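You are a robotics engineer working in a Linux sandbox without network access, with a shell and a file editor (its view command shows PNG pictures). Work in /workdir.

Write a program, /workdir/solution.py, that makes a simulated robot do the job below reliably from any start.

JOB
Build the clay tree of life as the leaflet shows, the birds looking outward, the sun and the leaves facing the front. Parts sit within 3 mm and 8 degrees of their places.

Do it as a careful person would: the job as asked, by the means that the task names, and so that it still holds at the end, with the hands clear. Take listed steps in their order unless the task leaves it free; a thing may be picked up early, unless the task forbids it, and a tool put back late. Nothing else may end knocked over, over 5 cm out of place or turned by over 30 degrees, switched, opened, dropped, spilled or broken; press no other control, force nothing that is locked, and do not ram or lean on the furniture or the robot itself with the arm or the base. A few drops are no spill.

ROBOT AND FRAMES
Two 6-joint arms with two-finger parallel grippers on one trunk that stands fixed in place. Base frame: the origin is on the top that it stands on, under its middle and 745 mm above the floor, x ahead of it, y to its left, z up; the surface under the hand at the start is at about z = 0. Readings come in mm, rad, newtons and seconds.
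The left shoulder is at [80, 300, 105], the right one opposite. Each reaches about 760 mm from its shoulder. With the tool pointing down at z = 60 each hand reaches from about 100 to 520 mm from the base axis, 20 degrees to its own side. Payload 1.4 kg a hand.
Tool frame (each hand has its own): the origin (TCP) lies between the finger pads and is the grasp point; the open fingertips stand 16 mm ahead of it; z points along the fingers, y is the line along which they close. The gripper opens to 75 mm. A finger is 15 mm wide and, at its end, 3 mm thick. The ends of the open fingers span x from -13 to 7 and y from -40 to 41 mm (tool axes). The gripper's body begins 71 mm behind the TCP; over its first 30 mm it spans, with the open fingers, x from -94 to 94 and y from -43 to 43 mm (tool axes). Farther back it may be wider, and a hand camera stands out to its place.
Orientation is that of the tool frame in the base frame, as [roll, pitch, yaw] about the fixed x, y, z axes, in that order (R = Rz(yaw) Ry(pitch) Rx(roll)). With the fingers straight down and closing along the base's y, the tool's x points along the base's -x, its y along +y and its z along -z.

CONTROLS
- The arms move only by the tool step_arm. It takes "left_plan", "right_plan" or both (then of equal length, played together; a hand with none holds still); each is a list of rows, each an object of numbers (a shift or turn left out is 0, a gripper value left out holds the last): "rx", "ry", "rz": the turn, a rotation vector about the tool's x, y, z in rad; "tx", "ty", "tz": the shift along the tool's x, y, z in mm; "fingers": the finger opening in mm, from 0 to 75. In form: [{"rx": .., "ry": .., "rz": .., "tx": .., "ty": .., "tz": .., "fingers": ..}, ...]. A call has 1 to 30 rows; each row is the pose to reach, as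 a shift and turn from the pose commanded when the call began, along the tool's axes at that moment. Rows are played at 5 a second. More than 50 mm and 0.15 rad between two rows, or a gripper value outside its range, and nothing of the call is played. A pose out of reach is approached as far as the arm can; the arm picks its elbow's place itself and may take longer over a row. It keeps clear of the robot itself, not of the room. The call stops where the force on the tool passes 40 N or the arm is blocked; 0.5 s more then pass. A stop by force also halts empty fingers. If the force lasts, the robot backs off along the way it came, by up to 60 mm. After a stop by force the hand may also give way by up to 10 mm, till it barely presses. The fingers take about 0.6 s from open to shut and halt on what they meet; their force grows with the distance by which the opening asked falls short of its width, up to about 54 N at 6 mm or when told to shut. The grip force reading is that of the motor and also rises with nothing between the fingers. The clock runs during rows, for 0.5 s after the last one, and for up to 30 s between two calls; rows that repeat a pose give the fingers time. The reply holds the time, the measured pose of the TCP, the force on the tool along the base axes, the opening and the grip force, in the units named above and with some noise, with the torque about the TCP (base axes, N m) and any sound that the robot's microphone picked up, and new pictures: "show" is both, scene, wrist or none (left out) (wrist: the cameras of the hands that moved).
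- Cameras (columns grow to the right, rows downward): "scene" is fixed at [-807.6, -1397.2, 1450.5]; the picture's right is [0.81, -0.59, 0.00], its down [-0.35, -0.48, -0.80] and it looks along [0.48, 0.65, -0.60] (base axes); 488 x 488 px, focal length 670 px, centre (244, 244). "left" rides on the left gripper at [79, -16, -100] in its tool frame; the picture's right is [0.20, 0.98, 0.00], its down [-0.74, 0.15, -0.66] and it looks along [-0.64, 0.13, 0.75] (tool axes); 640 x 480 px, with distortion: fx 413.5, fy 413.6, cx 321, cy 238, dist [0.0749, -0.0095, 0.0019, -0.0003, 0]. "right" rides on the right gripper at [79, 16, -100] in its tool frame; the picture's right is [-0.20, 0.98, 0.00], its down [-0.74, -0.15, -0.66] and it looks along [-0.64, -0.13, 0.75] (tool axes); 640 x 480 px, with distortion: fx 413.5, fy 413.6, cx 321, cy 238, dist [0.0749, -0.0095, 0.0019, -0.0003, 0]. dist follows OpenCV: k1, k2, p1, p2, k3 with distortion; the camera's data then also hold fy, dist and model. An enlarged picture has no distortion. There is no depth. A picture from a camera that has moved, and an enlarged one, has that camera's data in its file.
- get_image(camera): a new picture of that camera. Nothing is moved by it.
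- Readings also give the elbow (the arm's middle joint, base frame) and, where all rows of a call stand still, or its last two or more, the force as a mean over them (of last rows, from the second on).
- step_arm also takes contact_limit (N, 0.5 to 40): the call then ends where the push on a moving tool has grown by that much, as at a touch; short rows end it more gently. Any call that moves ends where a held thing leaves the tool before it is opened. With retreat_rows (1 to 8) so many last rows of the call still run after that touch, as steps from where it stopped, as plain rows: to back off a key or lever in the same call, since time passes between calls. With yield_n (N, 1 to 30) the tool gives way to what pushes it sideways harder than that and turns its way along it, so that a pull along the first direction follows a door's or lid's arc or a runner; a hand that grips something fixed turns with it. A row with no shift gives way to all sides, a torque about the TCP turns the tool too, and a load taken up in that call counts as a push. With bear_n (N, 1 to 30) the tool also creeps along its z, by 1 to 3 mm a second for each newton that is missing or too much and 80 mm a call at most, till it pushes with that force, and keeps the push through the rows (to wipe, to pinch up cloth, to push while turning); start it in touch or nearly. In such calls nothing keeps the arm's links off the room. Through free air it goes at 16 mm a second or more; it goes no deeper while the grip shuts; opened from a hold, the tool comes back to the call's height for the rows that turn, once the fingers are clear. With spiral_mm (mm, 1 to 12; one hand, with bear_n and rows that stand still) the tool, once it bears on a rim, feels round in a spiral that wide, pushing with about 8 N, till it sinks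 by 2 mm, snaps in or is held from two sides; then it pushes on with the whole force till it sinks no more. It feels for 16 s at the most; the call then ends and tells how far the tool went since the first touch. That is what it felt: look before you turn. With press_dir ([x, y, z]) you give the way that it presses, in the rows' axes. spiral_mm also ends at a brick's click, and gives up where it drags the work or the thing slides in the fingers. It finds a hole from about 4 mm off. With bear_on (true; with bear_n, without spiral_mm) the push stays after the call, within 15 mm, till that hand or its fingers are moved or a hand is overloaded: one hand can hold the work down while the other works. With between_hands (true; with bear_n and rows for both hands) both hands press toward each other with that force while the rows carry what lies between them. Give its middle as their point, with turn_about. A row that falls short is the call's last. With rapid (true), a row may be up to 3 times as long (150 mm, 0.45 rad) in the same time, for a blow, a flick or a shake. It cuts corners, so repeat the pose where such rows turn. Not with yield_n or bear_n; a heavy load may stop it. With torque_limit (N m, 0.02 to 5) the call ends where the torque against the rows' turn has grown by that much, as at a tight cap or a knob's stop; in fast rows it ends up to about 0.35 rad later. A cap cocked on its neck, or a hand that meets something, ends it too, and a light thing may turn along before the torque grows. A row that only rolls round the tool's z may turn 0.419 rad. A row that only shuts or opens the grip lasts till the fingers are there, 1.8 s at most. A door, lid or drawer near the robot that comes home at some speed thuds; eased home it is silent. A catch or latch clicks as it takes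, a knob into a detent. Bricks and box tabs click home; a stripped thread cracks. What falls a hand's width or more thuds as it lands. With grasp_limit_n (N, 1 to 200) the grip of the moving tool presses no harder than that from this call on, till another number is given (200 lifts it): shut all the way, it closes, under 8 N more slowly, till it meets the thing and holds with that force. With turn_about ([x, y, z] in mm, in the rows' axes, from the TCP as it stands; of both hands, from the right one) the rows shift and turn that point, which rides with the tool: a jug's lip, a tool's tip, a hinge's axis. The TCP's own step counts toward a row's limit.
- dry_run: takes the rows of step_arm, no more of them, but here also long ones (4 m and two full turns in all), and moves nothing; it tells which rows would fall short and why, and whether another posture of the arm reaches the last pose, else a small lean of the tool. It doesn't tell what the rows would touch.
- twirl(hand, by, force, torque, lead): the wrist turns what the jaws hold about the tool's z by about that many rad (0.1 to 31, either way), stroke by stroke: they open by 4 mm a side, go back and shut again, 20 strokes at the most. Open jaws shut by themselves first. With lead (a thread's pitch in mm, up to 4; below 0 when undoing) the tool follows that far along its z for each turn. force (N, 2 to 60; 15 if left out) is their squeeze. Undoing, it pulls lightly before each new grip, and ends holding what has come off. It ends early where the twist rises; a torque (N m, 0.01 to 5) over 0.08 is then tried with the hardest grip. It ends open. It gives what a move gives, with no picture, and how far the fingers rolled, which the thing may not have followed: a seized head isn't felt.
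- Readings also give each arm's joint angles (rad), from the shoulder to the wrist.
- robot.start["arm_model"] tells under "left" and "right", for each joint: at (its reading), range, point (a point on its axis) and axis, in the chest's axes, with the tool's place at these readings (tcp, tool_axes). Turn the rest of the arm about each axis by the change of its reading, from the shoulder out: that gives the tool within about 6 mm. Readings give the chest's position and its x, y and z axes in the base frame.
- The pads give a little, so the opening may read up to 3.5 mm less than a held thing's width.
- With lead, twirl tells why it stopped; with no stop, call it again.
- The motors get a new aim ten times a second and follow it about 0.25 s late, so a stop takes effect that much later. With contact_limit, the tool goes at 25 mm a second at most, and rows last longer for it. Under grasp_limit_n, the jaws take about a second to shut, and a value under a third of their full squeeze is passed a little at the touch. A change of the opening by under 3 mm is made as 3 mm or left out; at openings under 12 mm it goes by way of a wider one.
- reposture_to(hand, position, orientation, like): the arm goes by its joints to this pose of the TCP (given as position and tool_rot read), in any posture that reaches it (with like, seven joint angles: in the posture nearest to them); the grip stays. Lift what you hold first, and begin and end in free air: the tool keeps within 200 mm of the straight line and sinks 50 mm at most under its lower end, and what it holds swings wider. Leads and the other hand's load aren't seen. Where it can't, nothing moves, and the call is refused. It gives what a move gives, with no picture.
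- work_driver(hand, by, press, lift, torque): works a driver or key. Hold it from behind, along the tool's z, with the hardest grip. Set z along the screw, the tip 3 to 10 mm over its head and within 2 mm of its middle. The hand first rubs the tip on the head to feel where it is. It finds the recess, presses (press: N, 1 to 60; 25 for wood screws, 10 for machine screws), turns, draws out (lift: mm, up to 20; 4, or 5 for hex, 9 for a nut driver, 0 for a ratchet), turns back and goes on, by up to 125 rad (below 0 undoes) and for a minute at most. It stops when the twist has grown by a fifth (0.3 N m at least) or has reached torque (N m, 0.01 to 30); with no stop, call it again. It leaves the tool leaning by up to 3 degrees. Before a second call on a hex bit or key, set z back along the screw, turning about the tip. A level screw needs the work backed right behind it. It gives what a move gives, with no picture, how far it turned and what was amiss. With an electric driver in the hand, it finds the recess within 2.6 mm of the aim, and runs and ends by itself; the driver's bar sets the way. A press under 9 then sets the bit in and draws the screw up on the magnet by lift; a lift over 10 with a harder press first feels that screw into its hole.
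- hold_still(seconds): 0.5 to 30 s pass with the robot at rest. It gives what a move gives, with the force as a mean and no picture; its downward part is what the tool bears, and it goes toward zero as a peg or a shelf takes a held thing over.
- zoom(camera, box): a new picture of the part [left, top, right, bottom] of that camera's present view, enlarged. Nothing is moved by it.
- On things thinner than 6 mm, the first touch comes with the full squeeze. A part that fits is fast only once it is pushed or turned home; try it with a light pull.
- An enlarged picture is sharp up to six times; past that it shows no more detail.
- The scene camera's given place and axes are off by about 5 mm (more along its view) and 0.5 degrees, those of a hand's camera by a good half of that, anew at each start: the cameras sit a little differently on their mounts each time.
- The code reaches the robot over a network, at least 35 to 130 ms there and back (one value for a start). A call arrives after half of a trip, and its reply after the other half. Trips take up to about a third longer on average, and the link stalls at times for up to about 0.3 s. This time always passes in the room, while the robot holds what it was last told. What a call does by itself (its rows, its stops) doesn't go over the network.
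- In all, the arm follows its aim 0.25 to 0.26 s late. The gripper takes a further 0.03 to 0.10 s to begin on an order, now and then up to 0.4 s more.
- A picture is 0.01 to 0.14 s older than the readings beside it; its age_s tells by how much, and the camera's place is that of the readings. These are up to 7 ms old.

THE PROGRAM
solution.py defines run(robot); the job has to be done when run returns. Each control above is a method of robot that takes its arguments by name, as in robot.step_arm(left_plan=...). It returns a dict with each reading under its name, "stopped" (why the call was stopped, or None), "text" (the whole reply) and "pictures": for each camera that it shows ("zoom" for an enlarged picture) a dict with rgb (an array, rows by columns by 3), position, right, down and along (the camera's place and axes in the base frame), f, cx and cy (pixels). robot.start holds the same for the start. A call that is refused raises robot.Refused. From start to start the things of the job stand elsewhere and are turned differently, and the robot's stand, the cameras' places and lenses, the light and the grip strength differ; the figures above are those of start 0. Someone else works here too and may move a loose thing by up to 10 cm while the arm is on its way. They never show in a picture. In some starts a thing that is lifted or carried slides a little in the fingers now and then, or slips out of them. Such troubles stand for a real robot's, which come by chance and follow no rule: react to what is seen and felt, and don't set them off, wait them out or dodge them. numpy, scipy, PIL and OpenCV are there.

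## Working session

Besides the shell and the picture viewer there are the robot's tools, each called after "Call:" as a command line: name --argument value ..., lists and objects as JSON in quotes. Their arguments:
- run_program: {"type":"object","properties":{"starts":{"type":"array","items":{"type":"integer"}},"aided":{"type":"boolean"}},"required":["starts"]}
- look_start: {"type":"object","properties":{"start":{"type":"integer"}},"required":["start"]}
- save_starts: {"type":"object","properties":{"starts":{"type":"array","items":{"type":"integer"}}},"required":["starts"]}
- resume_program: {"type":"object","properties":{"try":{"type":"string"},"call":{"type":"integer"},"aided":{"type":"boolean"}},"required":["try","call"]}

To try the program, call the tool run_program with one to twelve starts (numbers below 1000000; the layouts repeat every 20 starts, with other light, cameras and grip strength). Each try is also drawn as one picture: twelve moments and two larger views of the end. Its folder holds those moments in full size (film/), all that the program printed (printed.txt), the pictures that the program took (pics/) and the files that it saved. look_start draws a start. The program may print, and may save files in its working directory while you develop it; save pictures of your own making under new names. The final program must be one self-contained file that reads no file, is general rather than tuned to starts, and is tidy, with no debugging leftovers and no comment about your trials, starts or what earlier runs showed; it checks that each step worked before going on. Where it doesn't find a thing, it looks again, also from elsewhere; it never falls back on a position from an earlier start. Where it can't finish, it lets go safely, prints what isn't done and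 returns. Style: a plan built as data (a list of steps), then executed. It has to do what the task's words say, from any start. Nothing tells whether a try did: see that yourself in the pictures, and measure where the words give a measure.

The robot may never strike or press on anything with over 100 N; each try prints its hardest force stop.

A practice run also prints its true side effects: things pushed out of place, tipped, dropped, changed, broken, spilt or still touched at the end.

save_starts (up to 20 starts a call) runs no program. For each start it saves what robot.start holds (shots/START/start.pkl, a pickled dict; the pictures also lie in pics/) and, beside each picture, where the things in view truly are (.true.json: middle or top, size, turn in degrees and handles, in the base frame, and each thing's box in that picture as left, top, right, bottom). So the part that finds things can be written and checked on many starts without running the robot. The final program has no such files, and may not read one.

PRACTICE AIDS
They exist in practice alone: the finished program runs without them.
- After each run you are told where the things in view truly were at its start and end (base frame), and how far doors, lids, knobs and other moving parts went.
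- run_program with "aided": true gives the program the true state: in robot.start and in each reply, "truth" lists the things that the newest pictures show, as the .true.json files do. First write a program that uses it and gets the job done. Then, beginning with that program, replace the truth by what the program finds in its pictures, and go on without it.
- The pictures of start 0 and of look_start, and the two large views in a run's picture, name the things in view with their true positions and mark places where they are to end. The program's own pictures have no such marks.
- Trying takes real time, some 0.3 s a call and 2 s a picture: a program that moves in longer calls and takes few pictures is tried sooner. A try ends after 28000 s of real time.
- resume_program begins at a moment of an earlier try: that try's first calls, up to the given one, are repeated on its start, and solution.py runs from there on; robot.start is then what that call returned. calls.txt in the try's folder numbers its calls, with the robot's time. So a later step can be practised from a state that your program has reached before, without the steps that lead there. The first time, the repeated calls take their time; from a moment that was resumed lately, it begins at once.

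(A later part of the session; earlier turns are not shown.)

```bash
cd /workdir; cat src/f_room.py src/g_plan.py src/h_carry.py
```

```text
# --------------------------------------------------------------------------- what is where, and ways round it

CLUTTER = 115.0     # mm to which things beside the work may reach
MAST = 65.0         # mm round the robot's middle, and behind it, that its mast takes up


def arm_spheres(arm, postures, gap):
    """Centres (postures x spheres x 3) and radii of spheres that fill an arm; its base and upper arm come first."""
    tool, pivots, _ = arm.chain.forward(postures)
    weights = np.vstack([np.linspace(np.eye(6)[a], np.eye(6)[a + 1], n, endpoint=False)
                         for a, n in ((0, 2), (1, 6), (2, 6), (3, 2), (4, 1))])
    hand = hand_spheres(round(gap), arm.sign)
    if arm.held:
        hand = np.r_[hand, np.insert(arm.held.place(thinned(arm.held.shape.cloud, 9)), 3, 1, axis=1)]
    centres = np.concatenate([weights @ pivots, tool(hand[:, :3])], 1)
    return arm.calibration.base(centres), np.r_[[55] * 2, [42] * 6, [38] * 6, [42] * 3, hand[:, 3]]


class Thing:
    """A part, a rack or the trunk. Its place counts from its carrier: another thing, a hand, or else the mat."""

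    def __init__(self, kind, place):
        self.kind, self.place, self.carrier, self.seat = kind, place, None, None

    @property
    def shape(self):
        return SHAPES[self.kind]

    @property
    def pose(self):
        return self.carrier.pose * self.place if self.carrier else self.place

    def put(self, pose, carrier=None):
        self.carrier, self.place = carrier, carrier.pose.inverse() * pose if carrier else pose

    def nudge(self, step):
        self.put(self.pose.nudged(step, self.pose.p), self.carrier)

    @property
    def cloud(self):
        return self.pose(self.shape.cloud)

    def box(self, margin):
        """The corners of a box round it."""
        return self.pose(list(product(*zip(self.shape.points.min(0) - margin, self.shape.points.max(0) + margin))))


def with_carriers(body):
    return [body] + with_carriers(body.carrier) if body else []


class Room:
    """The things on the mat and round it, and the arms among them."""

    def __init__(self, arms):
        self.arms, self.things, self.racks, self.mat = arms, [], [], Thing('mat', Pose())
        self.floor = 175.0                            # the hands stay this high while the things' places are unknown
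        self.area = np.array([[0, -500], [420, 500]])  # round it the leaflet leans and other things may stand
        self.chance = np.random.default_rng(0)

    def other(self, arm):
        return self.arms[arm is self.arms[0]]

    def obstacles(self, *without):
        standing = [t.cloud for t in self.things + self.racks if t not in without and t.carrier not in self.arms]
        return cKDTree(np.vstack(standing + [-1e3 * Z]), balanced_tree=False)

    def screens(self, *without):
        """Everything that may hide something from a camera, as (shape, pose)."""
        hands = [(hand_shape(round(arm.gap), arm.sign), arm.pose) for arm in self.arms if arm not in without]
        return hands + [(t.shape, t.pose) for t in self.things + self.racks if t not in without]

    def clearance(self, arm, postures, obstacles, gap, company=True, sink=0):
        """How near an arm and what it holds come to anything at each posture.

        Without company the other arm doesn't count, and the mat counts as lower by sink.
        """
        postures = np.atleast_2d(postures)
        centres, radii = arm_spheres(arm, postures, gap)
        own = length(centres[:, 17:, None] - centres[:, None, :6]) - radii[17:, None] - radii[:6]
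        free = own.min((1, 2)) - 15
        if company:
            other = self.other(arm)
            theirs, their_radii = arm_spheres(other, other.posture[None], other.gap)
            apart = (cdist(centres.reshape(-1, 3), theirs[0]) - their_radii).min(1).reshape(len(postures), -1)
            free = np.minimum(free, (apart - radii).min(1) - 25)
        centres, radii = centres[:, 5:], radii[5:]
        near = obstacles.query(centres, distance_upper_bound=110)[0]
        x, y, z = np.moveaxis(centres, -1, 0)
        behind = .4 * z - .92 * (x - self.area[1, 0])
        beside = np.maximum(np.minimum(y - self.area[0, 1], self.area[1, 1] - y), z - CLUTTER)
        near[:, 3:] = np.min([near, z - self.floor + sink, behind, beside, np.hypot(x.clip(0), y) - MAST], 0)[:, 3:]
        return np.minimum(free, (near - radii).min(1))

    def way(self, arm, goal, gap, company=True):
        """Postures that lead to a goal well clear of everything, or None."""
        start, obstacles = arm.posture, self.obstacles()
        ends = np.minimum(self.clearance(arm, [start, goal], obstacles, gap, company) - 2, 25)

        def raised(posture, by):
            return np.clip(posture - np.array([0, 1.2, .3, 0, 0, 0]) * by / 500, arm.chain.low + .1, arm.chain.high)

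        routes = [[start, raised(start, a), raised(goal, b), goal] for a, b in product((0, 30, 70, 130, 200), repeat=2)]
        routes.sort(key=lambda route: np.abs(np.diff(route, axis=0)).max(1).sum())
        for _ in range(120):
            middle = start + (goal - start) * self.chance.uniform(.2, .8, 6) + self.chance.normal(0, .25, 6)
            middle = np.clip(raised(middle, 120), arm.chain.low + .1, arm.chain.high - .1)
            routes.append([start, raised(start, self.chance.uniform(0, 100)), middle,
                           raised(goal, self.chance.uniform(0, 100)), goal])
        best, fallback = .15, None
        for number, route in enumerate(routes):
            postures = np.vstack([start] + [arm.between(a, b) for a, b in zip(route, route[1:])])
            gone = np.r_[0, np.cumsum(length(np.diff(arm.tool_at(postures).p, axis=0)))]
            free = self.clearance(arm, postures, obstacles, gap, company)
            # How fast the room round the arm must grow, from one end or the other, for each posture to be allowed.
            rates = [(free - end) / (away + 1e-6) * np.where(free < 0, .25, 1)
                     for end, away in zip(ends, (gone, gone[-1] - gone))]
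            rate = np.where(free < 25, np.maximum(*rates), 1).min()
            if rate > best:
                best, fallback = rate, postures[1:]
            if fallback is not None and (best > .45 or number >= 24):
                break
        return fallback

    def try_travel(self, arm, goal, fingers=OPEN):
        """Take an arm to a posture, if need be after getting the other one out of its way. False if no way is free."""
        gap = max(arm.gap, fingers or 0)
        way = self.way(arm, goal, gap)
        if way is None and self.way(arm, goal, gap, company=False) is not None:
            self.park(self.other(arm))
            way = self.way(arm, goal, gap)
        if way is not None:
            arm.sweep(way, fingers)
        return way is not None

    def travel(self, arm, goal, fingers=None):
        if not self.try_travel(arm, goal, fingers):
            raise Setback(f'the {arm.side} arm finds no free way')

    def park(self, arm):
        """Fold an arm up high on its own side."""
        obstacles = self.obstacles()
        for swing, lean in product((.25, .6, 0, -.3), (-.35, -.6)):
            goal = np.array([swing * arm.sign * arm.chain.axes[0, 2], lean, 1.55, 1.25, np.pi / 2, 0])
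            way = self.way(arm, goal, arm.gap) if self.clearance(arm, goal, obstacles, OPEN)[0] > 25 else None
            if way is not None:
                return arm.sweep(way)
        raise Setback(f'the {arm.side} arm cannot be put out of the way')

    def tour(self, arm, spots, need, count):
        """Take a camera to high places, each chosen to show the spots that most need it; need is used up."""
        postures = self.chance.uniform([-.6, -.7, .8, 1.0, 1.0, -1.9], [1.2, .7, 2.0, 1.46, 2.14, 1.9], (2500, 6))
        postures[:, 0] *= -arm.sign * arm.chain.axes[0, 2]
        postures = postures[arm.tool_at(postures).p[:, 2] > 190]
        postures = postures[self.clearance(arm, postures, self.obstacles(), OPEN) > 22]
        cameras = arm.tool_at(postures) * arm.calibration.mount
        local = cameras.inverse()(spots)
        column, row = (local[..., k] / np.maximum(local[..., 2], 1) for k in (0, 1))
        free = (row > -.52) & (np.abs(column) < np.interp(row, (-.24, -.05, .3, .31), (.7, .2, .2, -1)))
        worth = free * np.minimum((330 / length(local)) ** 2 * cameras.p[:, 2:] / length(local), .7)
        for _ in range(count):
            k = np.argmax(worth @ need * (1 - .06 * np.abs(postures - arm.posture).max(1)))
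            if self.try_travel(arm, postures[k]):
                need *= 1 - worth[k]
                yield arm.look()
            worth[k] = 0

    def view(self, arm, target, distances, cost, avoid=()):
        """Take a hand's camera to where it sees a point best; cost rates the lines of sight. False if none will do.

        avoid lists postures of the other arm that must stay free and must not block the view.
        """
        yaw, pitch, roll, row, distance = combinations(range(-180, 180, 15), range(-10, 60, 10), (-25, 0, 25),
                                                       (-.45, -.2, .05), distances)
        turns, mount = hand_turn(yaw, pitch, roll), arm.calibration.mount
        sight = rotated(turns @ mount.R, unit(np.outer(row, Y) + Z)) * distance[:, None]
        postures, miss = arm.solve(Pose(target - sight - turns @ mount.p, turns))
        rating = cost(sight) + np.abs(roll) / 100 + .3 * np.abs(postures - arm.posture).max(1)
        obstacles, other = self.obstacles(), self.other(arm)
        theirs, their_radii = arm_spheres(other, np.reshape(avoid, (-1, 6)) if len(avoid) else other.posture[None],
                                          other.gap)
        theirs, their_radii = theirs.reshape(-1, 3), np.tile(their_radii, len(theirs))

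        def fits(k):
            line = target - np.outer(np.arange(35, distance[k] - 40, 5), unit(sight[k]))
            centres, radii = arm_spheres(arm, postures[k][None], OPEN)
            return (obstacles.query(line)[0].min() > 7 and (cdist(line, theirs) - their_radii).min() > 7
                    and self.clearance(arm, postures[k], obstacles, OPEN, company=False)[0] > 20
                    and (cdist(centres[0], theirs) - their_radii - radii[:, None]).min() > 55)

        places = filter(fits, [k for k in np.argsort(rating) if miss[k] < 1][:800])
        return any(self.try_travel(arm, postures[k]) for k in islice(places, 6))


# --------------------------------------------------------------------------- the job as data

# A grip: the height on the part at which the fingers close, how far toward their tips that lies, the part's width
# there, and the ways that the fingers may point round the part's axis (0 closes along its y) and roll.
Grip = namedtuple('Grip', 'height depth width yaws rolls', defaults=[range(-180, 180, 15), (0,)])
# A kind of part: its main colour, the turns about its axis that leave it as it was, its peg's length, its grips.
Kind = namedtuple('Kind', 'colour spins peg grips')
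ROUND, TWO_FACED, ONE_WAY = range(-180, 180, 15), (0, 180), (0,)
ACROSS_LIMBS = (-120, -105, -90, -75, -60, -50, 50, 60, 75, 90, 105, 120)
KINDS = {
    'trunk': Kind('clay', ONE_WAY, 0, []),
    'long bough': Kind('teal', TWO_FACED, 0, [Grip(15, 9, 37, ACROSS_LIMBS)]),
    'short bough': Kind('teal', TWO_FACED, 0, [Grip(15, 9, 37, ACROSS_LIMBS)]),
    'bead': Kind('purple', ROUND, 0, [Grip(20, 2, 40)]),
    'sun': Kind('gold', ONE_WAY, 0, [Grip(47, 0, 12, (-90, 90))]),
    'bird': Kind('blue', ONE_WAY, 14, [Grip(17, 3, 21, (-90, 90), (0, -6, 6))]),
    'pink flower': Kind('pink', ROUND, 14, [Grip(21, 3, 33)]),
    'yellow flower': Kind('yellow', ROUND, 14, [Grip(21, 3, 33)]),
    'holder': Kind('orange', ROUND, 14, [Grip(19.5, 10, 24.5)]),
    'pear': Kind('lime', ROUND, 14, [Grip(15, 6, 24)]),
    'apple': Kind('red', ROUND, 14, [Grip(15.5, 5, 25.5)]),
    'leaf': Kind('green', ONE_WAY, 14, [Grip(18.5, 3, 22, (0, 180)), Grip(23, 3, 8, (-90, 90))]),
    'candle': Kind('white', ROUND, 0, [Grip(48, 0, 14)]),
}

# A step of the leaflet: which part goes onto which, where its origin ends in that one's frame (x to the back, y to
# the left), the height of the hole's mouth or the post's top in that frame, and the part's turn (a bird's beak
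# points along -y).
Step = namedtuple('Step', 'name kind onto at mouth yaw', defaults=[0])
PLAN = [
    Step('pear', 'pear', 'trunk', (-34, 40, 20), 22),
    Step('apple', 'apple', 'trunk', (-34, -40, 20), 22),
    Step('long bough', 'long bough', 'trunk', (0, 0, 60), 162),
    Step('left leaf', 'leaf', 'long bough', (0, 55, 22), 22),
    Step('right leaf', 'leaf', 'long bough', (0, -55, 22), 22),
    Step('left pink flower', 'pink flower', 'long bough', (0, 100, 32), 32),
    Step('right pink flower', 'pink flower', 'long bough', (0, -100, 32), 32),
    Step('left holder', 'holder', 'long bough', (0, 148, 50), 52),
    Step('right holder', 'holder', 'long bough', (0, -148, 50), 52),
    Step('bead', 'bead', 'trunk', (0, 0, 82), 162),
    Step('short bough', 'short bough', 'trunk', (0, 0, 122), 162),
    Step('sun', 'sun', 'trunk', (0, 0, 144), 162),
    Step('left yellow flower', 'yellow flower', 'short bough', (0, 50, 28), 28),
    Step('right yellow flower', 'yellow flower', 'short bough', (0, -50, 28), 28),
    Step('left bird', 'bird', 'short bough', (0, 94, 46), 46, 180),
    Step('right bird', 'bird', 'short bough', (0, -94, 46), 46),
    Step('left candle', 'candle', 'left holder', (0, 0, 9), 22),
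    Step('right candle', 'candle', 'right holder', (0, 0, 9), 22),
]


# --------------------------------------------------------------------------- choosing how to carry a part

BACK_OFF = 48.0     # mm along the fingers between a grip and where the hand starts for it
HOVER = 12.0        # mm over a hole or a post at which a part arrives
SLACK = 14.0        # mm by which the fingers open wider than a part
DROP = 1.0          # mm over its seat at which a part is let go
LIFT = 28.0         # mm that free a part from a rack's hole or stub

# How a part is carried: how hard that is, the part, the arm, the tool's pose in the part's frame, the part's width
# there, and the arm's postures before it takes the part and over the seat.
Carry = namedtuple('Carry', 'cost thing arm grasp width start arrival')


class Seat:
    """Where a part is to end: its pose in its support's frame, and how far above that it begins to engage."""

    def __init__(self, support, place, rise, peg):
        self.support, self.place, self.rise = support, place, rise
        self.mouth = place.p + (rise - peg) * Z

    def pose(self, height=0.0):
        return self.support.pose * self.place.shifted(height * Z)

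    def spin_for(self, thing):
        """Of the turns about its axis with which a part may stand here, the nearest to the one it has."""
        spins, spin = np.array(KINDS[thing.kind].spins), (self.pose().inverse() * thing.pose).yaw
        return Pose(R=about(Z, spins[np.abs(wrap(spins - spin, 360)).argmin()] if len(spins) < 3 else spin))

    def error_of(self, thing):
        """A part's pose, counted from the one that it should have."""
        return (self.pose() * self.spin_for(thing)).inverse() * thing.pose

    def holds(self, thing):
        error = self.error_of(thing)
        return length(error.p[:2]) < 2.2 and -3.5 < error.p[2] < 2 and error.tilt < 6 and abs(error.yaw) < 6


def along_fingers(tool, by):
    return tool.shifted(by * tool.up)


@lru_cache(None)
def grasps_of(grip, spins):
    """The tool's poses in a part's frame for a grip, how awkward each is, and which two of them are as good as one."""
    yaw, pitch, roll = combinations(grip.yaws, range(0, 85, 5), grip.rolls)
    turns = hand_turn(yaw, pitch, roll)
    spin = wrap(yaw - yaw[:, None], 360)
    alike = (pitch == pitch[:, None]) & (roll == roll[:, None]) & np.isin(spin, wrap(np.array(spins), 360))
    awkward = np.abs(pitch - 25) / 25 + np.maximum(20 - pitch, 0) / 12 + np.abs(roll) / 10
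    return Pose(grip.height * Z - turns @ [-1, 0, grip.depth], turns), awkward, alike


def efforts(room, arm, pose, grasps, width, rise, cloud):
    """How hard it is to take or leave a part at a pose with each of some grasps (inf: it can't be done).

    Also gives the postures with the hand drawn back along its fingers, and with the part lifted by rise.
    What the part stands on may be nearly touched, the rest of the cloud needs more room.
    """
    tools, under, arm = pose * grasps, length(cloud - pose.p) < 24, copy(arm)
    arm.held = None
    surroundings = [cKDTree(np.vstack([points, -1e3 * Z]), balanced_tree=False) for points in (cloud[~under], cloud[under])]
    postures, miss = zip(*(arm.solve(goal) for goal in (along_fingers(tools, -BACK_OFF), tools, tools.shifted(rise * Z))))
    back, at, lifted = postures = np.array(postures)
    margin = np.minimum(postures - arm.chain.low, arm.chain.high - postures).min((0, 2))
    cost = 12 * np.maximum(.2 - margin, 0) + 2 * (np.maximum(at[:, 1] - .8, 0) + np.maximum(.9 - at[:, 2], 0))
    cost[np.max(miss, 0) > .3] = np.inf
    stations = [(back, share, min(width + SLACK, OPEN)) for share in (0, .3, .65, 1)]
    stations += [(lifted, share, width) for share in np.linspace(0, 1, int(rise / 15) + 2)]
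    for obstacles, least, enough, sink in zip(surroundings, (2.5, .5), (14, 5), (12, 0)):
        free = np.full(len(cost), np.inf)
        for end, share, gap in stations:
            k = np.flatnonzero((cost < np.inf) & (free > least))
            if len(k):
                free[k] = np.minimum(free[k], room.clearance(arm, at[k] + share * (end[k] - at[k]), obstacles, gap,
                                                             company=False, sink=sink))
        cost += np.where(free > least, 2.5 * np.maximum(1 - free / enough, 0), np.inf)
    return cost, back, lifted


def giving_efforts(room, arm, seat, grasps, width, obstacles):
    """How hard it is to seat a part with each of some grasps, in sight of the hand's camera; the postures over it."""
    cost, _, over = efforts(room, arm, seat.pose(DROP), grasps, width, seat.rise + HOVER, obstacles.data)
    cameras = (seat.pose(seat.rise) * grasps)(arm.calibration.mount.p)
    sight = np.linspace(seat.support.pose(seat.mouth), cameras, 24)[6:]
    return cost + 2 * (obstacles.query(sight, distance_upper_bound=4)[0].min(0) < 4), over


def plan_onward(room, arm, width, seat):
    """The carry to a seat of a part that is in the hand already."""
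    thing, spins = arm.held, np.array(KINDS[arm.held.kind].spins)
    grasps = Pose(np.zeros((len(spins), 3)), about(Z, spins)) * thing.place.inverse()
    cost, over = giving_efforts(room, arm, seat, grasps, width, room.obstacles())
    cost += .3 * np.abs(over - arm.posture).max(1)
    return Carry(cost.min(), thing, arm, thing.place.inverse(), width, None, over[cost.argmin()])


def plan_carry(room, thing, start, seat):
    """The arm and grip that can best take a part from a pose to a seat."""
    kind, obstacles, best = KINDS[thing.kind], room.obstacles(thing), Carry(np.inf, thing, *[None] * 5)
    for arm, grip in product(room.arms, kind.grips):
        grasps, awkward, alike = grasps_of(grip, kind.spins)
        lift = thing.seat.rise + HOVER if thing.seat else LIFT
        taking, before, _ = efforts(room, arm, start, grasps, grip.width, lift, obstacles.data)
        if (taking + awkward).min() >= best.cost:
            continue
        giving, over = giving_efforts(room, arm, seat, grasps, grip.width, obstacles)
        cost = np.where(alike, (taking + awkward)[:, None] + giving + .3 * np.abs(before[:, None] - over).max(2), np.inf)
        cost += length(seat.pose().p - start.p) / 120
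        a, b = np.unravel_index(cost.argmin(), cost.shape)
        if cost[a, b] < best.cost:
            best = Carry(cost[a, b], thing, arm, grasps[a], grip.width, before[a], over[b])
    return best


def stops_for(room, thing):
    """Seats on which a part may stand for a while: empty holes of the racks, or else the bare mat."""
    kind, footprints = KINDS[thing.kind], cKDTree(room.obstacles(thing, *room.racks).data[:, :2])
    if kind.peg:
        places = [(rack, RACK_TOP * Z) for rack in room.racks
                  if rack.kind == 'peg rack' and footprints.query(rack.pose.p[:2])[0] > 30]
    else:
        footprints = cKDTree(room.obstacles(thing).data[:, :2])
        spots = combinations(*(np.arange(low + 30, high - 30, 30) for low, high in zip(footprints.mins, footprints.maxes)), [0]).T
        places = [(room.mat, spot) for spot in spots if footprints.query(spot[:2])[0] > 45]
    places.sort(key=lambda place: length(place[0].pose(place[1]) - 280 * X))
    for (support, at), yaw in product(places, (0, 180)[:3 - min(len(kind.spins), 2)]):
        yield Seat(support, Pose(at, about(Z, yaw - support.pose.yaw)), kind.peg, kind.peg)


def plan_detour(room, thing, seat):
    """A place to set a part down, from which another grip or the other arm can take it on, and the carry there."""
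    options = []
    for stop in islice(stops_for(room, thing), 40):
        onward = plan_carry(room, thing, stop.pose(), seat)
        carry = plan_carry(room, thing, thing.pose, stop) if onward.cost < np.inf else onward
        if carry.cost < np.inf:
            options.append((carry.cost + onward.cost, stop, carry))
        if len(options) == 5:
            break
    if not options:
        raise Setback(f'no grip brings the {thing.kind} to its place')
    return min(options, key=lambda option: option[0])[1:]
```

```bash
cd /workdir; cat src/i_find.py src/i_sight.py
```

```text
# --------------------------------------------------------------------------- finding the things

CELL = np.array([4.0, 4.0, 6.0])
CORNER, CELLS = np.array([120.0, -540.0, 2.0]), (100, 282, 13)
BARE = len(COLOURS)
MAT_SPOTS = combinations(range(205, 500, 30), range(-500, 520, 40), (0, 60)).T
TREE_SPOTS = combinations((-50, 0, 40), range(-160, 161, 40), (0, 70, 140, 200)).T


def paint_maps(picture):
    """For every second pixel: its likeness to each paint, and last to the bare mat or table."""
    rgb = cv2.resize(picture.rgb, None, fx=.5, fy=.5, interpolation=cv2.INTER_AREA)
    maps = likeness(rgb[:, :, None], np.arange(len(COLOURS)))
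    bare = np.maximum(maps[..., WHITE], maps[..., WOOD] * (np.ptp(rgb, axis=2) < .62 * rgb.max(2)))
    narrow = cv2.morphologyEx(rgb[..., 2], cv2.MORPH_TOPHAT, cv2.getStructuringElement(cv2.MORPH_ELLIPSE, (17, 17)))
    maps[..., WHITE] *= np.clip(narrow / (rgb[..., 2] + 1) * 8 - .4, 0, 1)     # the mat is white too, but wide
    return np.dstack([maps, bare]).astype(np.float32)


class Volume:
    """For each cell of the space over the mat: how well all pictures agree that it has each paint."""

    def __init__(self, pictures):
        cells = (CORNER + np.moveaxis(np.indices(CELLS), 0, -1) * CELL).reshape(-1, 3)
        total, weight = np.zeros((len(cells), BARE + 1), np.float32), np.zeros(len(cells), np.float32)
        for picture in pictures:
            k = np.flatnonzero(picture.shows(cells))
            u, v = (picture.project(cells[k]) / 2).astype(int).T
            near = np.minimum((350 / length(cells[k] - picture.camera.p)) ** 2, 1).astype(np.float32)
            total[k] += paint_maps(picture)[v, u] * near[:, None]
            weight[k] += near
        self.paints = (total / (weight[:, None] + .6)).reshape(*CELLS, -1).transpose(3, 2, 0, 1).copy()

    def places(self, shape, attitudes, count=8):
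        """Where a shape, in one of some attitudes, best has its paints inside and not round it: the best poses."""
        points, faces = shape.scatter(150)
        paints, normals = shape.paint[faces], shape.normals[faces]
        probes = np.stack([points - 2 * normals, points + 9 * normals])
        useful = (cKDTree(shape.cloud).query(probes[1])[0] > 6) & ~np.isin(paints, (WOOD, DARK))
        padded, scores = np.pad(self.paints, ((0, 0), (0, 0), (50, 50), (50, 50))), []
        for attitude in attitudes:
            cells = np.round((attitude(probes[:, useful]) - CORNER * Z) / CELL).astype(int) + [50, 50, 0]
            held = ((cells[..., 2] >= 0) & (cells[..., 2] < CELLS[2])).all(0)
            inside, outside = (np.mean([padded[paint, z, x:x + CELLS[0], y:y + CELLS[1]] for paint, (x, y, z)
                                        in zip(paints[useful][held], side[held])], 0) for side in cells)
            scores.append(inside - outside)
        best, which, found = np.max(scores, 0), np.argmax(scores, 0), []
        for _ in range(count):
            x, y = np.unravel_index(best.argmax(), best.shape)
            found.append(attitudes[which[x, y]].shifted((CORNER + CELL * [x, y, 0]) * [1, 1, 0]))
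            best[max(x - 5, 0):x + 6, max(y - 5, 0):y + 6] = -1
        return found

    def bare_until(self, area, side):
        """How far the table beside an area is bare, to the right (0) or to the left (1)."""
        (near, right), (far, left) = np.clip((area - CORNER[:2]) // CELL[:2], 0, CELLS[:2]).astype(int)
        strips = (self.paints[BARE, 0, near:far] > .3).mean(0) > .6
        outward = strips[left:] if side else strips[:right][::-1]
        return area[side, 1] + (2 * side - 1) * CELL[1] * np.argmin(np.r_[outward, False])


def attitudes_of(kind):
    """The ways that a kind of thing stands at the origin."""
    spins = len(KINDS[kind].spins)
    step = np.clip(200 / length(SHAPES[kind].points[:, :2]).max(), 2, 15)
    yaws = [0] if spins > 2 else np.arange(0, 360 / spins, step)
    return [Pose((RACK_TOP if KINDS[kind].peg else 0) * Z, about(Z, yaw)) for yaw in yaws]


def best_views(pictures, shape, pose, count=5):
    """The pictures that show a thing whole and from nearest."""
    points = pose(shape.cloud[::40])
    worth = [picture.shows(points).mean() ** 2 / length(points.mean(0) - picture.camera.p) for picture in pictures]
    return [pictures[k] for k in np.argsort(worth)[::-1][:count] if worth[k] > .3 * max(worth)]


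def petal_turns(kind, pose):
    """Poses to begin fitting from: a flower is round enough to build with, but its petals show."""
    return [pose * Pose(R=about(Z, spin)) for spin in ((0, 15, -15) if 'flower' in kind else (0,))]


def fit_in(pictures, kind, pose, doubt=5.0, others=()):
    """The fit of a thing in the pictures that show it best."""
    shape, lean = SHAPES[kind], 1 if pose.tilt < 5 else 10
    return best_fit(best_views(pictures, shape, pose), shape, [(guess, 1.6 * doubt) for guess in petal_turns(kind, pose)],
                    (doubt, doubt, lean, lean, lean, 10), others)


def overlaps(thing, others):
    return any(cKDTree(other.cloud).query(thing.cloud[::10])[0].mean() < 7 for other in others
               if length(other.pose.p - thing.pose.p) < 200)


def find_trunk(pictures, volume, known=None):
    """The trunk's pose, turned so that its two holes are in front; None if it doesn't show."""
    shape = SHAPES['trunk']
    if known:
        best = fit_in(pictures, 'trunk', known.pose)
        if best.score > FOUND:
            return best.pose
    best = max((fit_in(pictures, 'trunk', pose) for pose in volume.places(shape, attitudes_of('trunk'), 2)),
               key=lambda fit: fit.score)
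    if best.score < FOUND:
        return None

    def holes(pose):
        if known:
            return -pose.angle_to(known.pose)
        views = best_views(pictures, shape, pose, 6)
        return sum(Fit(views, shape, pose, (1, 1, .3, .1, .1, .1), search=0, focus=(np.array(step.at), 7)).score
                   for step in PLAN[:2])

    return max((best.pose * Pose(R=about(Z, yaw)) for yaw in (0, 180)), key=holes)


def candidates(volume, kind, former):
    """Things that a kind of part may be: those that were seen before, then new ones where the colours suggest."""
    yield from (thing for thing in former if thing.kind == kind)
    for pose in volume.places(SHAPES[kind], attitudes_of(kind), 30 if kind == 'candle' else 6):
        yield Thing(kind, pose)


def find_parts(pictures, volume, wanted, known, former):
    """Things of the wanted kinds (kind: how many) that are none of the known ones."""
    found = []
    for kind, count in wanted.items():
        fits = {}
        for thing in candidates(volume, kind, former):
            if not overlaps(thing, [t for t in known + found if t is not thing.carrier]):
                seen = fit_in(pictures, kind, thing.pose)
                thing.put(seen.pose, thing.carrier)
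                fits[thing] = seen.score
                if seen.score > CERTAIN:
                    found.append(thing)
            if sum(t.kind == kind for t in found) == count:
                break
        for thing in sorted(fits, key=fits.get, reverse=True):
            if fits[thing] > FOUND and sum(t.kind == kind for t in found) < count and not overlaps(thing, found):
                found.append(thing)
    return found


def racks_under(things):
    """The racks' pieces under the parts that stand in them, each in line with the next."""
    racked = [t for t in things if t.pose.tilt < 20 and (KINDS[t.kind].peg or t.kind == 'candle')]
    racks = []
    for thing in racked:
        line = min((t.pose.p - thing.pose.p for t in racked if t is not thing), key=length, default=Y)
        racks.append(Thing('peg rack' if KINDS[thing.kind].peg else 'candle rack',
                           Pose(thing.pose.p * [1, 1, 0], about(Z, np.degrees(np.arctan2(-line[0], line[1]))))))
    return racks


class Survey:
    """Pictures of some spots from both hands, which also serve to calibrate the arms."""

    def __init__(self, room, spots):
        self.room, self.spots, self.shots = room, spots, {arm: [] for arm in room.arms}
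        self.need = {arm: np.where(spots[:, 1] * arm.sign > -110, 1, .2) for arm in room.arms}

    def take(self, count):
        room, low = self.room, self.room.floor
        for arm in room.arms:
            room.park(arm)
        room.floor = max([175] + [t.cloud[:, 2].max() for t in room.things if t.carrier not in room.arms])
        try:
            for arm in [arm for arm in room.arms if not arm.held]:
                self.tour(arm, count)
                room.park(arm)
        finally:
            room.floor = low

    def tour(self, arm, count):
        calibration, new = arm.calibration, not arm.calibration.samples
        for picture in self.room.tour(arm, self.spots, self.need[arm], count):
            seen = camera_over_grid(picture, .1 if new else .03)
            self.shots[arm].append((picture, arm.motors, arm.play, seen))
            if seen:
                calibration.samples.append((arm.motors, arm.play, seen.p, seen.R))
        if len(calibration.samples) < 5:
            calibration.samples.clear()
            raise Setback(f"the {arm.side} camera saw too little of the mat's grid")
        if new:
            calibration.find_mount([shot[0] for shot in self.shots[arm][:5]], arm.sign)
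            calibration.first_fit()
        calibration.fit()

    def pictures(self, *arms):
        """The pictures, each at its camera's place as the grid shows it, or else as the arm tells it."""
        placed = []
        for arm in arms or self.room.arms:
            for picture, motors, play, seen in self.shots[arm]:
                camera = arm.calibration.camera(motors, play)
                shift = np.r_[wrap((seen.p - camera.p)[:2], GRID), seen.p[2] - camera.p[2]] if seen else np.full(3, np.inf)
                trusted = length(shift) < 4 and camera.angle_to(seen) < .8
                picture.camera = Pose(camera.p + shift, seen.R) if trusted else camera
                picture.hands = [(hand_shape(OPEN, arm.sign), arm.calibration.mount.inverse())]
                placed.append(picture)
        return placed

    def match_frames(self):
        """Each arm knows the grid only to within whole squares: make both see the trunk in one place."""
        left, right = (find_trunk(views, Volume(views)) for views in map(self.pictures, self.room.arms))
        if left and right:
            self.room.arms[1].calibration.slide(np.round((left.p - right.p)[:2] / GRID) * GRID)
        return bool(left and right)


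# --------------------------------------------------------------------------- measuring at close range

BOUGHS = 'long bough', 'short bough'
FAR, NEAR = 2.5, .6      # mm by which a hand may be off after a long move, and after a short one


class Lost(Setback):
    """A thing is not where it was thought to be."""


def freedom_of(thing):
    """How far a thing may be from its known place on its carrier: mm along, then degrees about, the world's axes."""
    if isinstance(thing.carrier, Arm):
        return 1, 1, 1, 1.5, 1.5, 1.5
    if thing.kind not in KINDS or thing.kind == 'trunk':
        return .7, .7, .05, .05, .05, .3
    if not thing.seat or not thing.seat.rise:
        return 2, 2, .8, 1.5, 1.5, 4
    return (.15, .15, .15, .6, .3, 1.2) if thing.kind in BOUGHS else (.5, .5, .7, 1.5, 1.5, 3)


def lever(reach):
    """What a nudge about one point amounts to at another, so far from it."""
    return np.block([[np.eye(3), -np.cross(np.eye(3), reach)], [np.zeros((3, 3)), np.eye(3)]])


class Sightings:
    """Finds things in pictures from hands that stand still, and corrects the poses of both things and hands by them."""

    def __init__(self, room, pictures, doubt):
        self.room, self.pictures, self.found = room, pictures, []
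        self.doubts = {arm: in_radians(doubt * np.array([1, 1, .8, .12, .12, .12])) for arm in room.arms}
        self.moved = {arm: np.zeros(6) for arm in room.arms}

    def find(self, arm, thing, searches, focus=WHOLE, other_guesses=()):
        """Look for a thing in one hand's picture, ever farther (mm) from where it should be. False if it isn't there."""
        picture = self.pictures[arm].taken_from(arm.camera)
        tries = [(thing.pose, search) for search in searches] + [(guess, searches[-1]) for guess in other_guesses]
        fit = best_fit([picture], thing.shape, tries, (3, 3, 2, *np.maximum(freedom_of(thing)[3:], .4) * 1.5),
                       self.room.screens(thing, arm), focus)
        if fit.score < SEEN:
            return False
        ray = fit.middle - picture.camera.p
        firm = fit.sharpness * .1 / (.25 + (.2 * picture.focal[0] / length(ray)) ** 2)
        # No shape is known to a hair, and that blurs the distance to it most.
        blur = np.diag(in_radians([.1] * 3 + [.1] * 3) ** 2) + np.outer(*[np.r_[.015 * ray, 0, 0, 0]] * 2)
        self.found.append((arm, thing, arm.pose.inverse() * fit.pose, focus[0],
                           np.linalg.solve(np.eye(6) + firm @ blur, firm)))
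        for body in with_carriers(thing):
            if body not in self.moved and body is not self.room.mat:
                self.doubts[body], self.moved[body] = in_radians(freedom_of(body)), np.zeros(6)
        for _ in range(4):
            self.reconcile()
        return True

    def reconcile(self):
        """One round of least squares, in which a thing that has clearly moved is let move farther."""
        bodies = list(self.moved)
        stiffness = 1 / np.concatenate([self.doubts[body] ** 2 + .5 * isinstance(body, Thing) * self.moved[body] ** 2
                                        for body in bodies])
        normal, pull = np.diag(stiffness), -stiffness * np.concatenate(list(self.moved.values()))
        for arm, thing, seen, pivot, weight in self.found:
            slopes = np.hstack([((body in with_carriers(thing)) - (body is arm)) * lever(thing.pose(pivot) - body.pose.p)
                                for body in bodies])
            normal += slopes.T @ weight @ slopes
            pull += slopes.T @ weight @ (arm.pose * seen).step_from(thing.pose, pivot)
        for body, step in zip(bodies, np.linalg.solve(normal, pull).reshape(-1, 6)):
            body.nudge(step)
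            self.moved[body] += step


def slips_of(arm):
    """Poses into which the part in a hand may have swung between the fingers."""
    return [arm.pose * Pose(R=about(Y, angle)) * arm.held.place for angle in (10, -10, 22, -22, 36, -36)]
```

```bash
cd /workdir; cat src/j_work.py src/k_job.py; cat dev/build.sh dev/go.sh dev/lg.sh; cat dev/x_go.py dev/hooks.py
```

```text
# --------------------------------------------------------------------------- taking and seating a part

GRIP_FORCE = 20.0     # N
CUBE = combinations(*[(-1, 1)] * 3).T


def close_look(room, arm, thing, doubt, searches, other_guesses=()):
    """Correct a thing's pose by an enlarged picture from one hand. False if it isn't there."""
    picture = arm.look_at(thing.box(searches[-1] + 3))
    return Sightings(room, {arm: picture}, doubt).find(arm, thing, searches, WHOLE, other_guesses)


def check_hold(room, arm):
    """Measure how a part lies in the hand."""
    if not close_look(room, arm, arm.held, NEAR, (3, 9), slips_of(arm)):
        raise Lost(f'the {arm.held.kind} is not to be seen in the hand')


def take(room, carry):
    """Grip a part and lift it clear."""
    arm, thing = carry.arm, carry.thing
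    opening, middle, before = min(carry.width + SLACK, OPEN), carry.grasp.p[2] * Z, thing.pose
    room.travel(arm, carry.start, opening)
    if not close_look(room, arm, thing, FAR, (5, 10), petal_turns(thing.kind, thing.pose)[1:]):
        raise Lost(f'the {thing.kind} is not where it was')
    grip = thing.pose * carry.grasp
    if KINDS[thing.kind].spins == ROUND:
        grip = (before * carry.grasp).shifted(thing.pose(middle) - before(middle))
    arm.settle(along_fingers(grip, -22), 3)
    arm.settle(grip, 1.6)
    arm.set_fingers(0, grasp_limit_n=GRIP_FORCE)
    if not -6 < arm.gap - carry.width < 4:
        arm.release(opening)
        arm.inch(along_fingers(arm.pose, -BACK_OFF), 3.5, learn=False)
        raise Lost(f'the fingers did not close on the {thing.kind}')
    rise = (thing.seat.rise + HOVER if thing.seat else LIFT) * (thing.pose.up if thing.pose.tilt < 20 else Z)
    thing.put(thing.pose, arm)
    arm.held, thing.seat = thing, None
    arm.inch(arm.pose.shifted(rise), 2, learn=False)
    check_hold(room, arm)
    arm.forget_nudges()


class Placing:
    """Brings the part in a hand onto a seat, while the other hand's camera watches from the side."""

    def __init__(self, room, carry, seat):
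        self.room, self.carry, self.seat = room, carry, seat
        self.arm, self.watcher, self.thing = carry.arm, room.other(carry.arm), carry.thing
        self.bough = next((thing for thing in with_carriers(seat.support) if thing.kind in BOUGHS), None)

    @property
    def mouth(self):
        return self.seat.support.pose(self.seat.mouth)

    @property
    def error(self):
        return self.seat.error_of(self.thing)

    def aim(self, height):
        """The tool's pose that has the part at a height over the seat."""
        return self.seat.pose(height) * self.seat.spin_for(self.thing) * self.thing.place.inverse()

    def arrive(self):
        """Post the watcher across the line of sight of the carrying hand's camera, then bring the part."""
        room, arm, arrival = self.room, self.arm, self.carry.arrival
        own = unit((self.mouth - arm.tool_at(arrival)(arm.calibration.mount.p)) * [1, 1, 0])

        def cost(sight):
            slope = np.degrees(np.arcsin(-unit(sight)[:, 2]))
            return 4 * np.abs(unit(sight * [1, 1, 0]) @ own) ** 2 + np.abs(slope - 25) / 15 + length(sight) / 200

        seated = arm.tool_at(arrival).shifted(-(self.seat.rise + HOVER) * Z)
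        stations = [arrival] + [arm.solve(tool, arrival)[0] for tool in (seated, along_fingers(seated, -BACK_OFF))]
        for _ in range(3):
            if not room.view(self.watcher, self.mouth, (220, 280, 350, 430), cost, stations):
                room.park(self.watcher)
                continue
            post = self.watcher.posture
            if np.abs(arm.posture - arrival).max() > .1:
                room.travel(arm, arrival)
            if np.abs(self.watcher.posture - post).max() < .1:
                return
        raise Setback('the other hand finds no place to watch from')

    def view_bough(self, doubt, searches):
        """Measure how the bough under the seat stands on the trunk, in a whole picture from each hand."""
        seen = Sightings(self.room, {arm: arm.look() for arm in (self.watcher, self.arm)}, doubt)
        for thing, arm in product((self.bough.carrier, self.bough), seen.pictures):
            seen.find(arm, thing, searches)

    def sight(self, doubt, searches):
        """Measure the part against its seat, in an enlarged picture from each hand."""
        arm, thing, support = self.arm, self.thing, self.seat.support
        focus = self.seat.mouth, 6 if support in self.room.racks else 45
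        framed = np.r_[self.mouth + 24 * CUBE, thing.pose(15 * Z) + 24 * CUBE]
        seen = Sightings(self.room, {eye: eye.look_at(framed) for eye in (arm, self.watcher)}, doubt)
        part = seen.find(arm, thing, (0, *searches), WHOLE, slips_of(arm) if arm.held else ())
        if not any([seen.find(eye, support, searches, focus) for eye in seen.pictures]):
            raise Lost(f'the {support.kind} is not where it was')
        if not (seen.find(self.watcher, thing, searches) or part):
            raise Lost(f'the {thing.kind} is not to be seen at its seat')

    def line_up(self):
        """Hold the part just over the mouth."""
        for within in (.9, 1.0, 1.2, 1.4):
            self.arm.settle(self.aim(self.seat.rise + 3), (.9, .9, 2))
            self.sight(NEAR, (0, 4))
            if length(self.error.p[:2]) < within and self.error.tilt < 1.5:
                return

    def enter(self):
        if self.bough:
            self.view_bough(FAR, (5, 11))
        for _ in range(4):
            self.sight(FAR, (5, 11))
            self.line_up()
            self.arm.inch(self.aim(self.seat.rise - 7), .9, learn=False)
            self.sight(NEAR, (0, 4))
            if self.error.p[2] < self.seat.rise - 4 and length(self.error.p[:2]) < 2:
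                return
            self.arm.inch(self.aim(self.seat.rise + HOVER), learn=False)
        raise Setback(f'the {self.thing.kind} does not go onto its seat')

    def square_bough(self):
        """A bough has play on the post: draw it square to the trunk by the part that is now in its hole."""
        for _ in range(4):
            self.view_bough(NEAR, (0, 4))
            tool = self.arm.pose
            square = tool.turned(about(Z, -wrap(self.bough.place.yaw, 180)), self.bough.pose.p)
            if length(square.p - tool.p) < 1:
                return
            self.arm.inch(square, 1.2, learn=False)

    def let_go(self):
        arm, thing, seat = self.arm, self.thing, self.seat
        arm.release(min(self.carry.width + SLACK, OPEN))
        thing.seat = seat
        thing.put(seat.pose() * seat.spin_for(thing), seat.support)
        arm.inch(along_fingers(arm.pose, -BACK_OFF), 3.5, learn=False)

    def run(self):
        arm, thing, seat = self.arm, self.thing, self.seat
        if seat.rise:
            self.arrive()
            self.enter()
        else:
            self.room.travel(arm, self.carry.arrival)
            check_hold(self.room, arm)
            arm.settle(self.aim(6), 2)
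        arm.inch(self.aim(DROP), 2, learn=False)
        if self.bough:
            self.square_bough()
        self.let_go()
        if seat.rise:
            self.sight(NEAR, (0, 4))
        for hand in self.room.arms:
            hand.forget_nudges()
        if not seat.holds(thing):
            raise Setback(f'the {thing.kind} does not sit right')


# --------------------------------------------------------------------------- the whole job

PATIENCE = 14      # setbacks after which the job is given up


class Job:
    def __init__(self, robot):
        self.room = Room([Arm(robot, side) for side in ('left', 'right')])
        self.built, self.carry, self.surveyed = {}, None, False

    def seat_of(self, step):
        peg = KINDS[step.kind].peg
        return Seat(self.built[step.onto], Pose(step.at, about(Z, step.yaw)), step.mouth - step.at[2] + peg, peg)

    def remaining(self):
        return [step for step in PLAN if step.name not in self.built]

    def measure_tree(self, pictures):
        """Measure each part of the tree anew; those that are gone or don't sit right no longer count as built."""
        for step in PLAN:
            thing = self.built.get(step.name)
            if thing:
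                seen = fit_in(pictures, thing.kind, thing.pose, 2, self.room.screens(thing, *self.room.arms))
                if seen.score > SEEN:
                    thing.put(seen.pose, thing.carrier)
                if step.onto not in self.built or not thing.seat.holds(thing) or seen.score < SEEN and seen.count > 60:
                    del self.built[step.name]

    def survey(self, spots=MAT_SPOTS, counts=(12, 5, 5)):
        """Find the trunk, what is on it, and every part that is not."""
        room, survey = self.room, Survey(self.room, spots)
        for count in counts:
            survey.take(count)
            if 'trunk' not in self.built and not survey.match_frames():
                continue
            pictures = survey.pictures()
            volume, trunk = Volume(pictures), self.built.get('trunk')
            place = find_trunk(pictures, volume, trunk)
            if not place:
                continue
            self.built.setdefault('trunk', Thing('trunk', place)).put(Pose(place.p * [1, 1, 0], about(Z, place.yaw)))
            self.measure_tree(pictures)
            known = list(self.built.values()) + [arm.held for arm in room.arms if arm.held]
            wanted = Counter(step.kind for step in PLAN) - Counter(thing.kind for thing in known)
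            room.things = known + find_parts(pictures, volume, wanted, known, room.things)
            if len(room.things) > len(PLAN):
                break
        if not room.things:
            raise Lost('the trunk is not to be seen')
        if not room.racks:
            room.racks, room.floor = racks_under(room.things), 0
            cloud = room.obstacles().data[:-1, :2]
            room.area = np.array([cloud.min(0), cloud.max(0) + [15, 0]])
            room.area[:, 1] = [volume.bare_until(room.area, side) for side in (0, 1)]
        self.surveyed = True

    def fetch(self, step, seat):
        """Take a part for a step, by way of a stop if no grip serves both to take it and to seat it."""
        room = self.room
        loose = [t for t in room.things if t.kind == step.kind and t not in self.built.values()]
        if not loose:
            raise Lost(f'no {step.kind} is to be seen')
        self.carry = min((plan_carry(room, thing, thing.pose, seat) for thing in loose), key=lambda carry: carry.cost)
        if self.carry.cost == np.inf:
            seat, self.carry = plan_detour(room, min(loose, key=lambda t: length(t.pose.p - seat.pose().p)), seat)
        take(room, self.carry)
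        return seat

    def redirect(self, seat):
        """Go on with a part that is in the hand already: to its seat if that can still be done, or else to a stop."""
        room, carry = self.room, self.carry
        check_hold(room, carry.arm)
        for target in chain([seat], islice(stops_for(room, carry.thing), 40)):
            onward = plan_onward(room, carry.arm, carry.width, target)
            if onward.cost < np.inf:
                self.carry = onward
                return target
        raise Setback(f'there is no place for the {carry.thing.kind} as it lies in the hand')

    def work_on(self, step):
        seat = self.seat_of(step)
        target = self.redirect(seat) if any(arm.held for arm in self.room.arms) else self.fetch(step, seat)
        Placing(self.room, self.carry, target).run()
        if target is seat:
            self.built[step.name] = self.carry.thing

    def inspect(self):
        """Look the finished tree over. Where a bough has swung, its last part is to be seated again."""
        trunk = self.built['trunk']
        self.survey(trunk.pose(TREE_SPOTS), (4, 3))
        for name in BOUGHS:
            last = [step for step in PLAN if name in (step.onto, self.onto(step.onto))][-1]
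            reach = max(step.at[1] for step in PLAN if step.onto == name)
            if name in self.built and abs(np.radians(wrap(self.built[name].place.yaw, 180))) * reach > 2:
                self.built.pop(last.name, None)

    @staticmethod
    def onto(name):
        return next((step.onto for step in PLAN if step.name == name), None)

    def get_clear(self):
        """After a setback: note what is no longer held, and draw both hands out of whatever they are in."""
        room = self.room
        for arm in room.arms:
            arm.set_fingers(None)
            if arm.held and arm.gap < 3:
                room.things.remove(arm.held)
                arm.held, self.surveyed = None, False
            for _ in range(8):
                if room.clearance(arm, arm.posture, room.obstacles(), arm.gap, company=False)[0] > 6:
                    break
                arm.inch(arm.pose.shifted(20 * Z) if arm.held else along_fingers(arm.pose, -20), learn=False)
            arm.forget_nudges()

    def advance(self):
        """Do the next thing that is to be done. True when all is done."""
        if not self.surveyed:
            self.survey()
        elif self.remaining():
            self.work_on(self.remaining()[0])
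        else:
            self.inspect()
            return not self.remaining()

    def run(self):
        for arm in self.room.arms:
            arm.anchor()
        for setbacks in range(PATIENCE):
            try:
                if setbacks:
                    self.get_clear()
                while not self.advance():
                    pass
                return
            except Setback as setback:
                print(f'Setback: {setback}.')
                self.surveyed &= not isinstance(setback, Lost)


#!/bin/sh
# build.sh [experiment.py] : with an experiment the dev hooks are added
cd /workdir
if [ -n "$1" ]; then cat src/*.py dev/hooks.py "$@" > solution.py; else cat src/*.py > solution.py; fi
python3 -m py_compile solution.py
#!/bin/sh
# go.sh LAST [RUN/state_N.pkl]
cd /workdir; echo "LAST=$1; RESUME='$2'" > /tmp/cfg.py; dev/build.sh /tmp/cfg.py ${X:-dev/x_go.py}
#!/bin/sh
# lg.sh RUN : short log
grep -v "found\|  inch\|fit#\|  sweep\|text step_arm" /workdir/runs/$1/log.txt | cut -c1-${2:-160}
def run(robot):
    robot=Counting(robot)
    try:
        job=load_state('/workdir/runs/'+RESUME,robot) if RESUME else Job(robot)
        if LAST<18: del PLAN[LAST:]
        job.run()
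        print('left to do:',[s.name for s in job.remaining()])
    except Exception: note(traceback.format_exc()); _print(traceback.format_exc()[-400:])
    flush()


# ======== dev hooks (never in the final program)
import re, pickle, time, traceback, io, glob, os
TIMES=Counter(); LOG=[]; CALLS=[0]; T0=time.time()
class Counting:
    def __init__(s,robot): s.r=robot; s.start=robot.start; s.Refused=robot.Refused
    def __getattr__(s,name):
        if name.startswith('__'): raise AttributeError(name)
        f=getattr(s.r,name)
        def call(**kw):
            CALLS[0]+=1; t0=time.time(); r=f(**kw); s.clock=r.get('clock'); TIMES[name]+=time.time()-t0
            for t in r.get('truth') or []:
                key=(t['name'],); now=(tuple(t.get('centre',())),t.get('yaw'),t.get('tilt'))
                if now not in TRUTH.setdefault(key,[])[-2:] and 'centre' in t: TRUTH[key].append(now); _truth.append(f"[{CALLS[0]}] {t['name']} {now}")
            extra=[l for l in r['text'].split('\n') if not re.match(r'(clock|(left|right)_[a-z_ ]*|chest [a-z]*|picture.*|truth|(left|right) joints allow.*):',l)]
            if name not in('get_image','zoom') and extra: note('text',name,extra)
            return r
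        return call
_txt=[]; TRUTH={}; _truth=[]
def note(*a):
    f=lambda x: np.array2string(x,precision=1,suppress_small=True,max_line_width=200,separator=' ').replace('[ ','[').replace('  ',' ') if isinstance(x,np.ndarray) else f'{x:.2f}' if isinstance(x,(float,np.floating)) else str(x)
    _txt.append(f'[{CALLS[0]}] '+' '.join(map(f,a)))
def flush():
    open('truth.txt','w').write('\n'.join(_truth)+'\n')
    open('log.txt','w').write('\n'.join(_txt)+'\n'); pickle.dump(LOG,open('log.pkl','wb'))
_placed=Arm.placed
def placed(self,data):
    p=_placed(self,data); p.call=CALLS[0]
    LOG.append(dict(t='pic',call=CALLS[0],side=self.side,data={k:v for k,v in data.items() if k!='rgb'},p=p.camera.p,R=p.camera.R,tp=self.pose.p,tR=self.pose.R,gap=self.gap,motors=self.motors,play=self.play,cmd=self.chain.solve(self.command,self.motors)[0]))
    return p
Arm.placed=placed
_name=lambda s:next((k for k,v in SHAPES.items() if v is s),None) or next((('hand',g,sd) for sd in(1,-1) for g in range(80) if (g,sd) in _hands and _hands[g,sd] is s),None)
_hands={}; _hs=hand_shape
def hand_shape(g,sd): _hands[int(g),sd]=_hs(g,sd); return _hands[int(g),sd]
_pp=lambda P:(P.p,P.R)
_fit=Fit.__init__; QUIET=[False]
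def fit_init(self,pictures,shape,guess,spread,others=(),search=4.0,focus=WHOLE):
    _fit(self,pictures,shape,guess,spread,others,search,focus)
    LOG.append(dict(t='fit',call=CALLS[0],kind=_name(shape),pics=[(getattr(p,'call',None),_pp(p.camera),[(_name(s),_pp(q)) for s,q in p.hands]) for p in pictures],guess=_pp(guess),pose=_pp(self.pose),spread=spread,search=search,focus=focus,score=self.score,scores=self.scores,others=[(_name(s),_pp(q)) for s,q in others],quiet=QUIET[0]))
    if not QUIET[0]: note(f' fit#{len(LOG)-1}',_name(shape),'/'.join(f'{s:.2f}' for s in self.scores),'d',self.pose(focus[0])-guess(focus[0]),np.degrees(turn_vector(self.pose.R@guess.R.T)))
Fit.__init__=fit_init
def after(cls,name,what):
    f=getattr(cls,name)
    def g(self,*a,**k):
        r=f(self,*a,**k); note(*what(self,r,*a,**k)); return r
    setattr(cls,name,g)
after(Arm,'inch',lambda s,r,g,*a,**k:('  inch',s.side,'off',r,'deg',float(s.pose.angle_to(g)),'F',np.array(s.reply[s.side+'_force'])))
after(Arm,'set_fingers',lambda s,r,o,**k:('  fingers',o,'gap',s.gap,'force',s.reply[s.side+'_grip_force']))
def _off(a):
    c=copy(a.calibration); c.use(c.values); return a.pose.p-c.base(a.chain.forward(a.posture)[0].p)
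after(Placing,'sight',lambda s,r,*a:(' SIGHT' if s.arm.held else ' CHECK','xy',s.error.p[:2],'over',s.error.p[2]-(s.seat.rise if s.arm.held else 0),'lean',np.degrees(s.error.up[:2]),'yaw',s.error.yaw,'offsets',_off(s.arm),_off(s.watcher),'gap',s.arm.gap))
after(Placing,'view_bough',lambda s,r,*a:(' BOUGH yaw',wrap(s.bough.place.yaw,180),'at',s.bough.place.p,'lean',np.degrees(s.bough.pose.up[:2]),'trunk',s.bough.carrier.pose.p,s.bough.carrier.pose.yaw,'offsets',_off(s.arm),_off(s.watcher)))
_hold=check_hold
def check_hold(room,arm):
    b=arm.held.place; _hold(room,arm); d=arm.held.place.step_from(b,b.inverse().p); note(' HOLD moved',d[:3],np.degrees(d[3:]),'gap',arm.gap)
_print=print
def print(*a): note('PRINT',*a); _print(*a)
_work=Job.work_on
def work_on(self,step):
    note('STEP',step.name); _work(self,step); save_state(self,str(len(self.built)-1) if step.name in self.built else f'c{CALLS[0]}')
Job.work_on=work_on
_clear=Job.get_clear
def get_clear(self): save_state(self,f'c{CALLS[0]}'); _clear(self)
Job.get_clear=get_clear
after(Arm,'sweep',lambda s,r,P,*a:('  sweep',s.side,len(P),'off',s.pose.p-s.tool_at(P[-1]).p))
after(Placing,'arrive',lambda s,r:(' watcher at',s.watcher.pose(s.watcher.calibration.mount.p)-s.mouth,'own',s.arm.pose(s.arm.calibration.mount.p)-s.mouth))
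_take=take
def take(room,c):
    yw=lambda g:round(np.degrees(np.arctan2(-g.R[0,1],g.R[1,1]))); g=c.thing.pose*c.grasp
    note('TAKE',c.thing.kind,c.thing.pose.p,c.arm.side,'yaw',yw(g),'->',yw(c.arm.tool_at(c.arrival)),'pitch',round(np.degrees(np.arccos(-c.grasp.up[2]))),'cost',c.cost); _take(room,c)
_survey=Job.survey
def survey(self,*a,**k):
    QUIET[0]=True
    try: return _survey(self,*a,**k)
    finally:
        QUIET[0]=False
        for t in self.room.things:
            if t not in self.built.values() or t.kind=='trunk': note('  found',t.kind,t.pose.p,'yaw',t.pose.yaw,'tilt',t.pose.tilt)
        note('area',self.room.area)
        for n,t in self.built.items():
            if t.seat: e=t.seat.error_of(t); note('  built',n,e.p,'tilt',e.tilt,'yaw',e.yaw,'world',t.pose.p)
        save_state(self,f'c{CALLS[0]}' if len(self.built)>1 else '0')
Job.survey=survey
class _P(pickle.Pickler):
    def persistent_id(s,o):
        if isinstance(o,Counting): return 'robot'
        if isinstance(o,type) and globals().get(o.__name__) is o and o.__module__==Job.__module__: return o.__name__
        if isinstance(o,np.ndarray) and o.ndim==3 and o.dtype==np.uint8: return 'rgb'
def save_state(job,name):
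    with open(f'state_{name}.pkl','wb') as f: _P(f).dump((CALLS[0],job))
    note('STATE',name,'call',CALLS[0],'real',round(time.time()-T0),'cpu',round(time.process_time()),{k:round(v) for k,v in TIMES.items()}); flush()
def load_state(path,robot):
    u=pickle.Unpickler
    class U(u):
        def persistent_load(s,k): return robot if k=='robot' else np.zeros((480,640,3),np.uint8) if k=='rgb' else globals()[k]
    CALLS[0],job=U(open(path,'rb')).load(); return job
```

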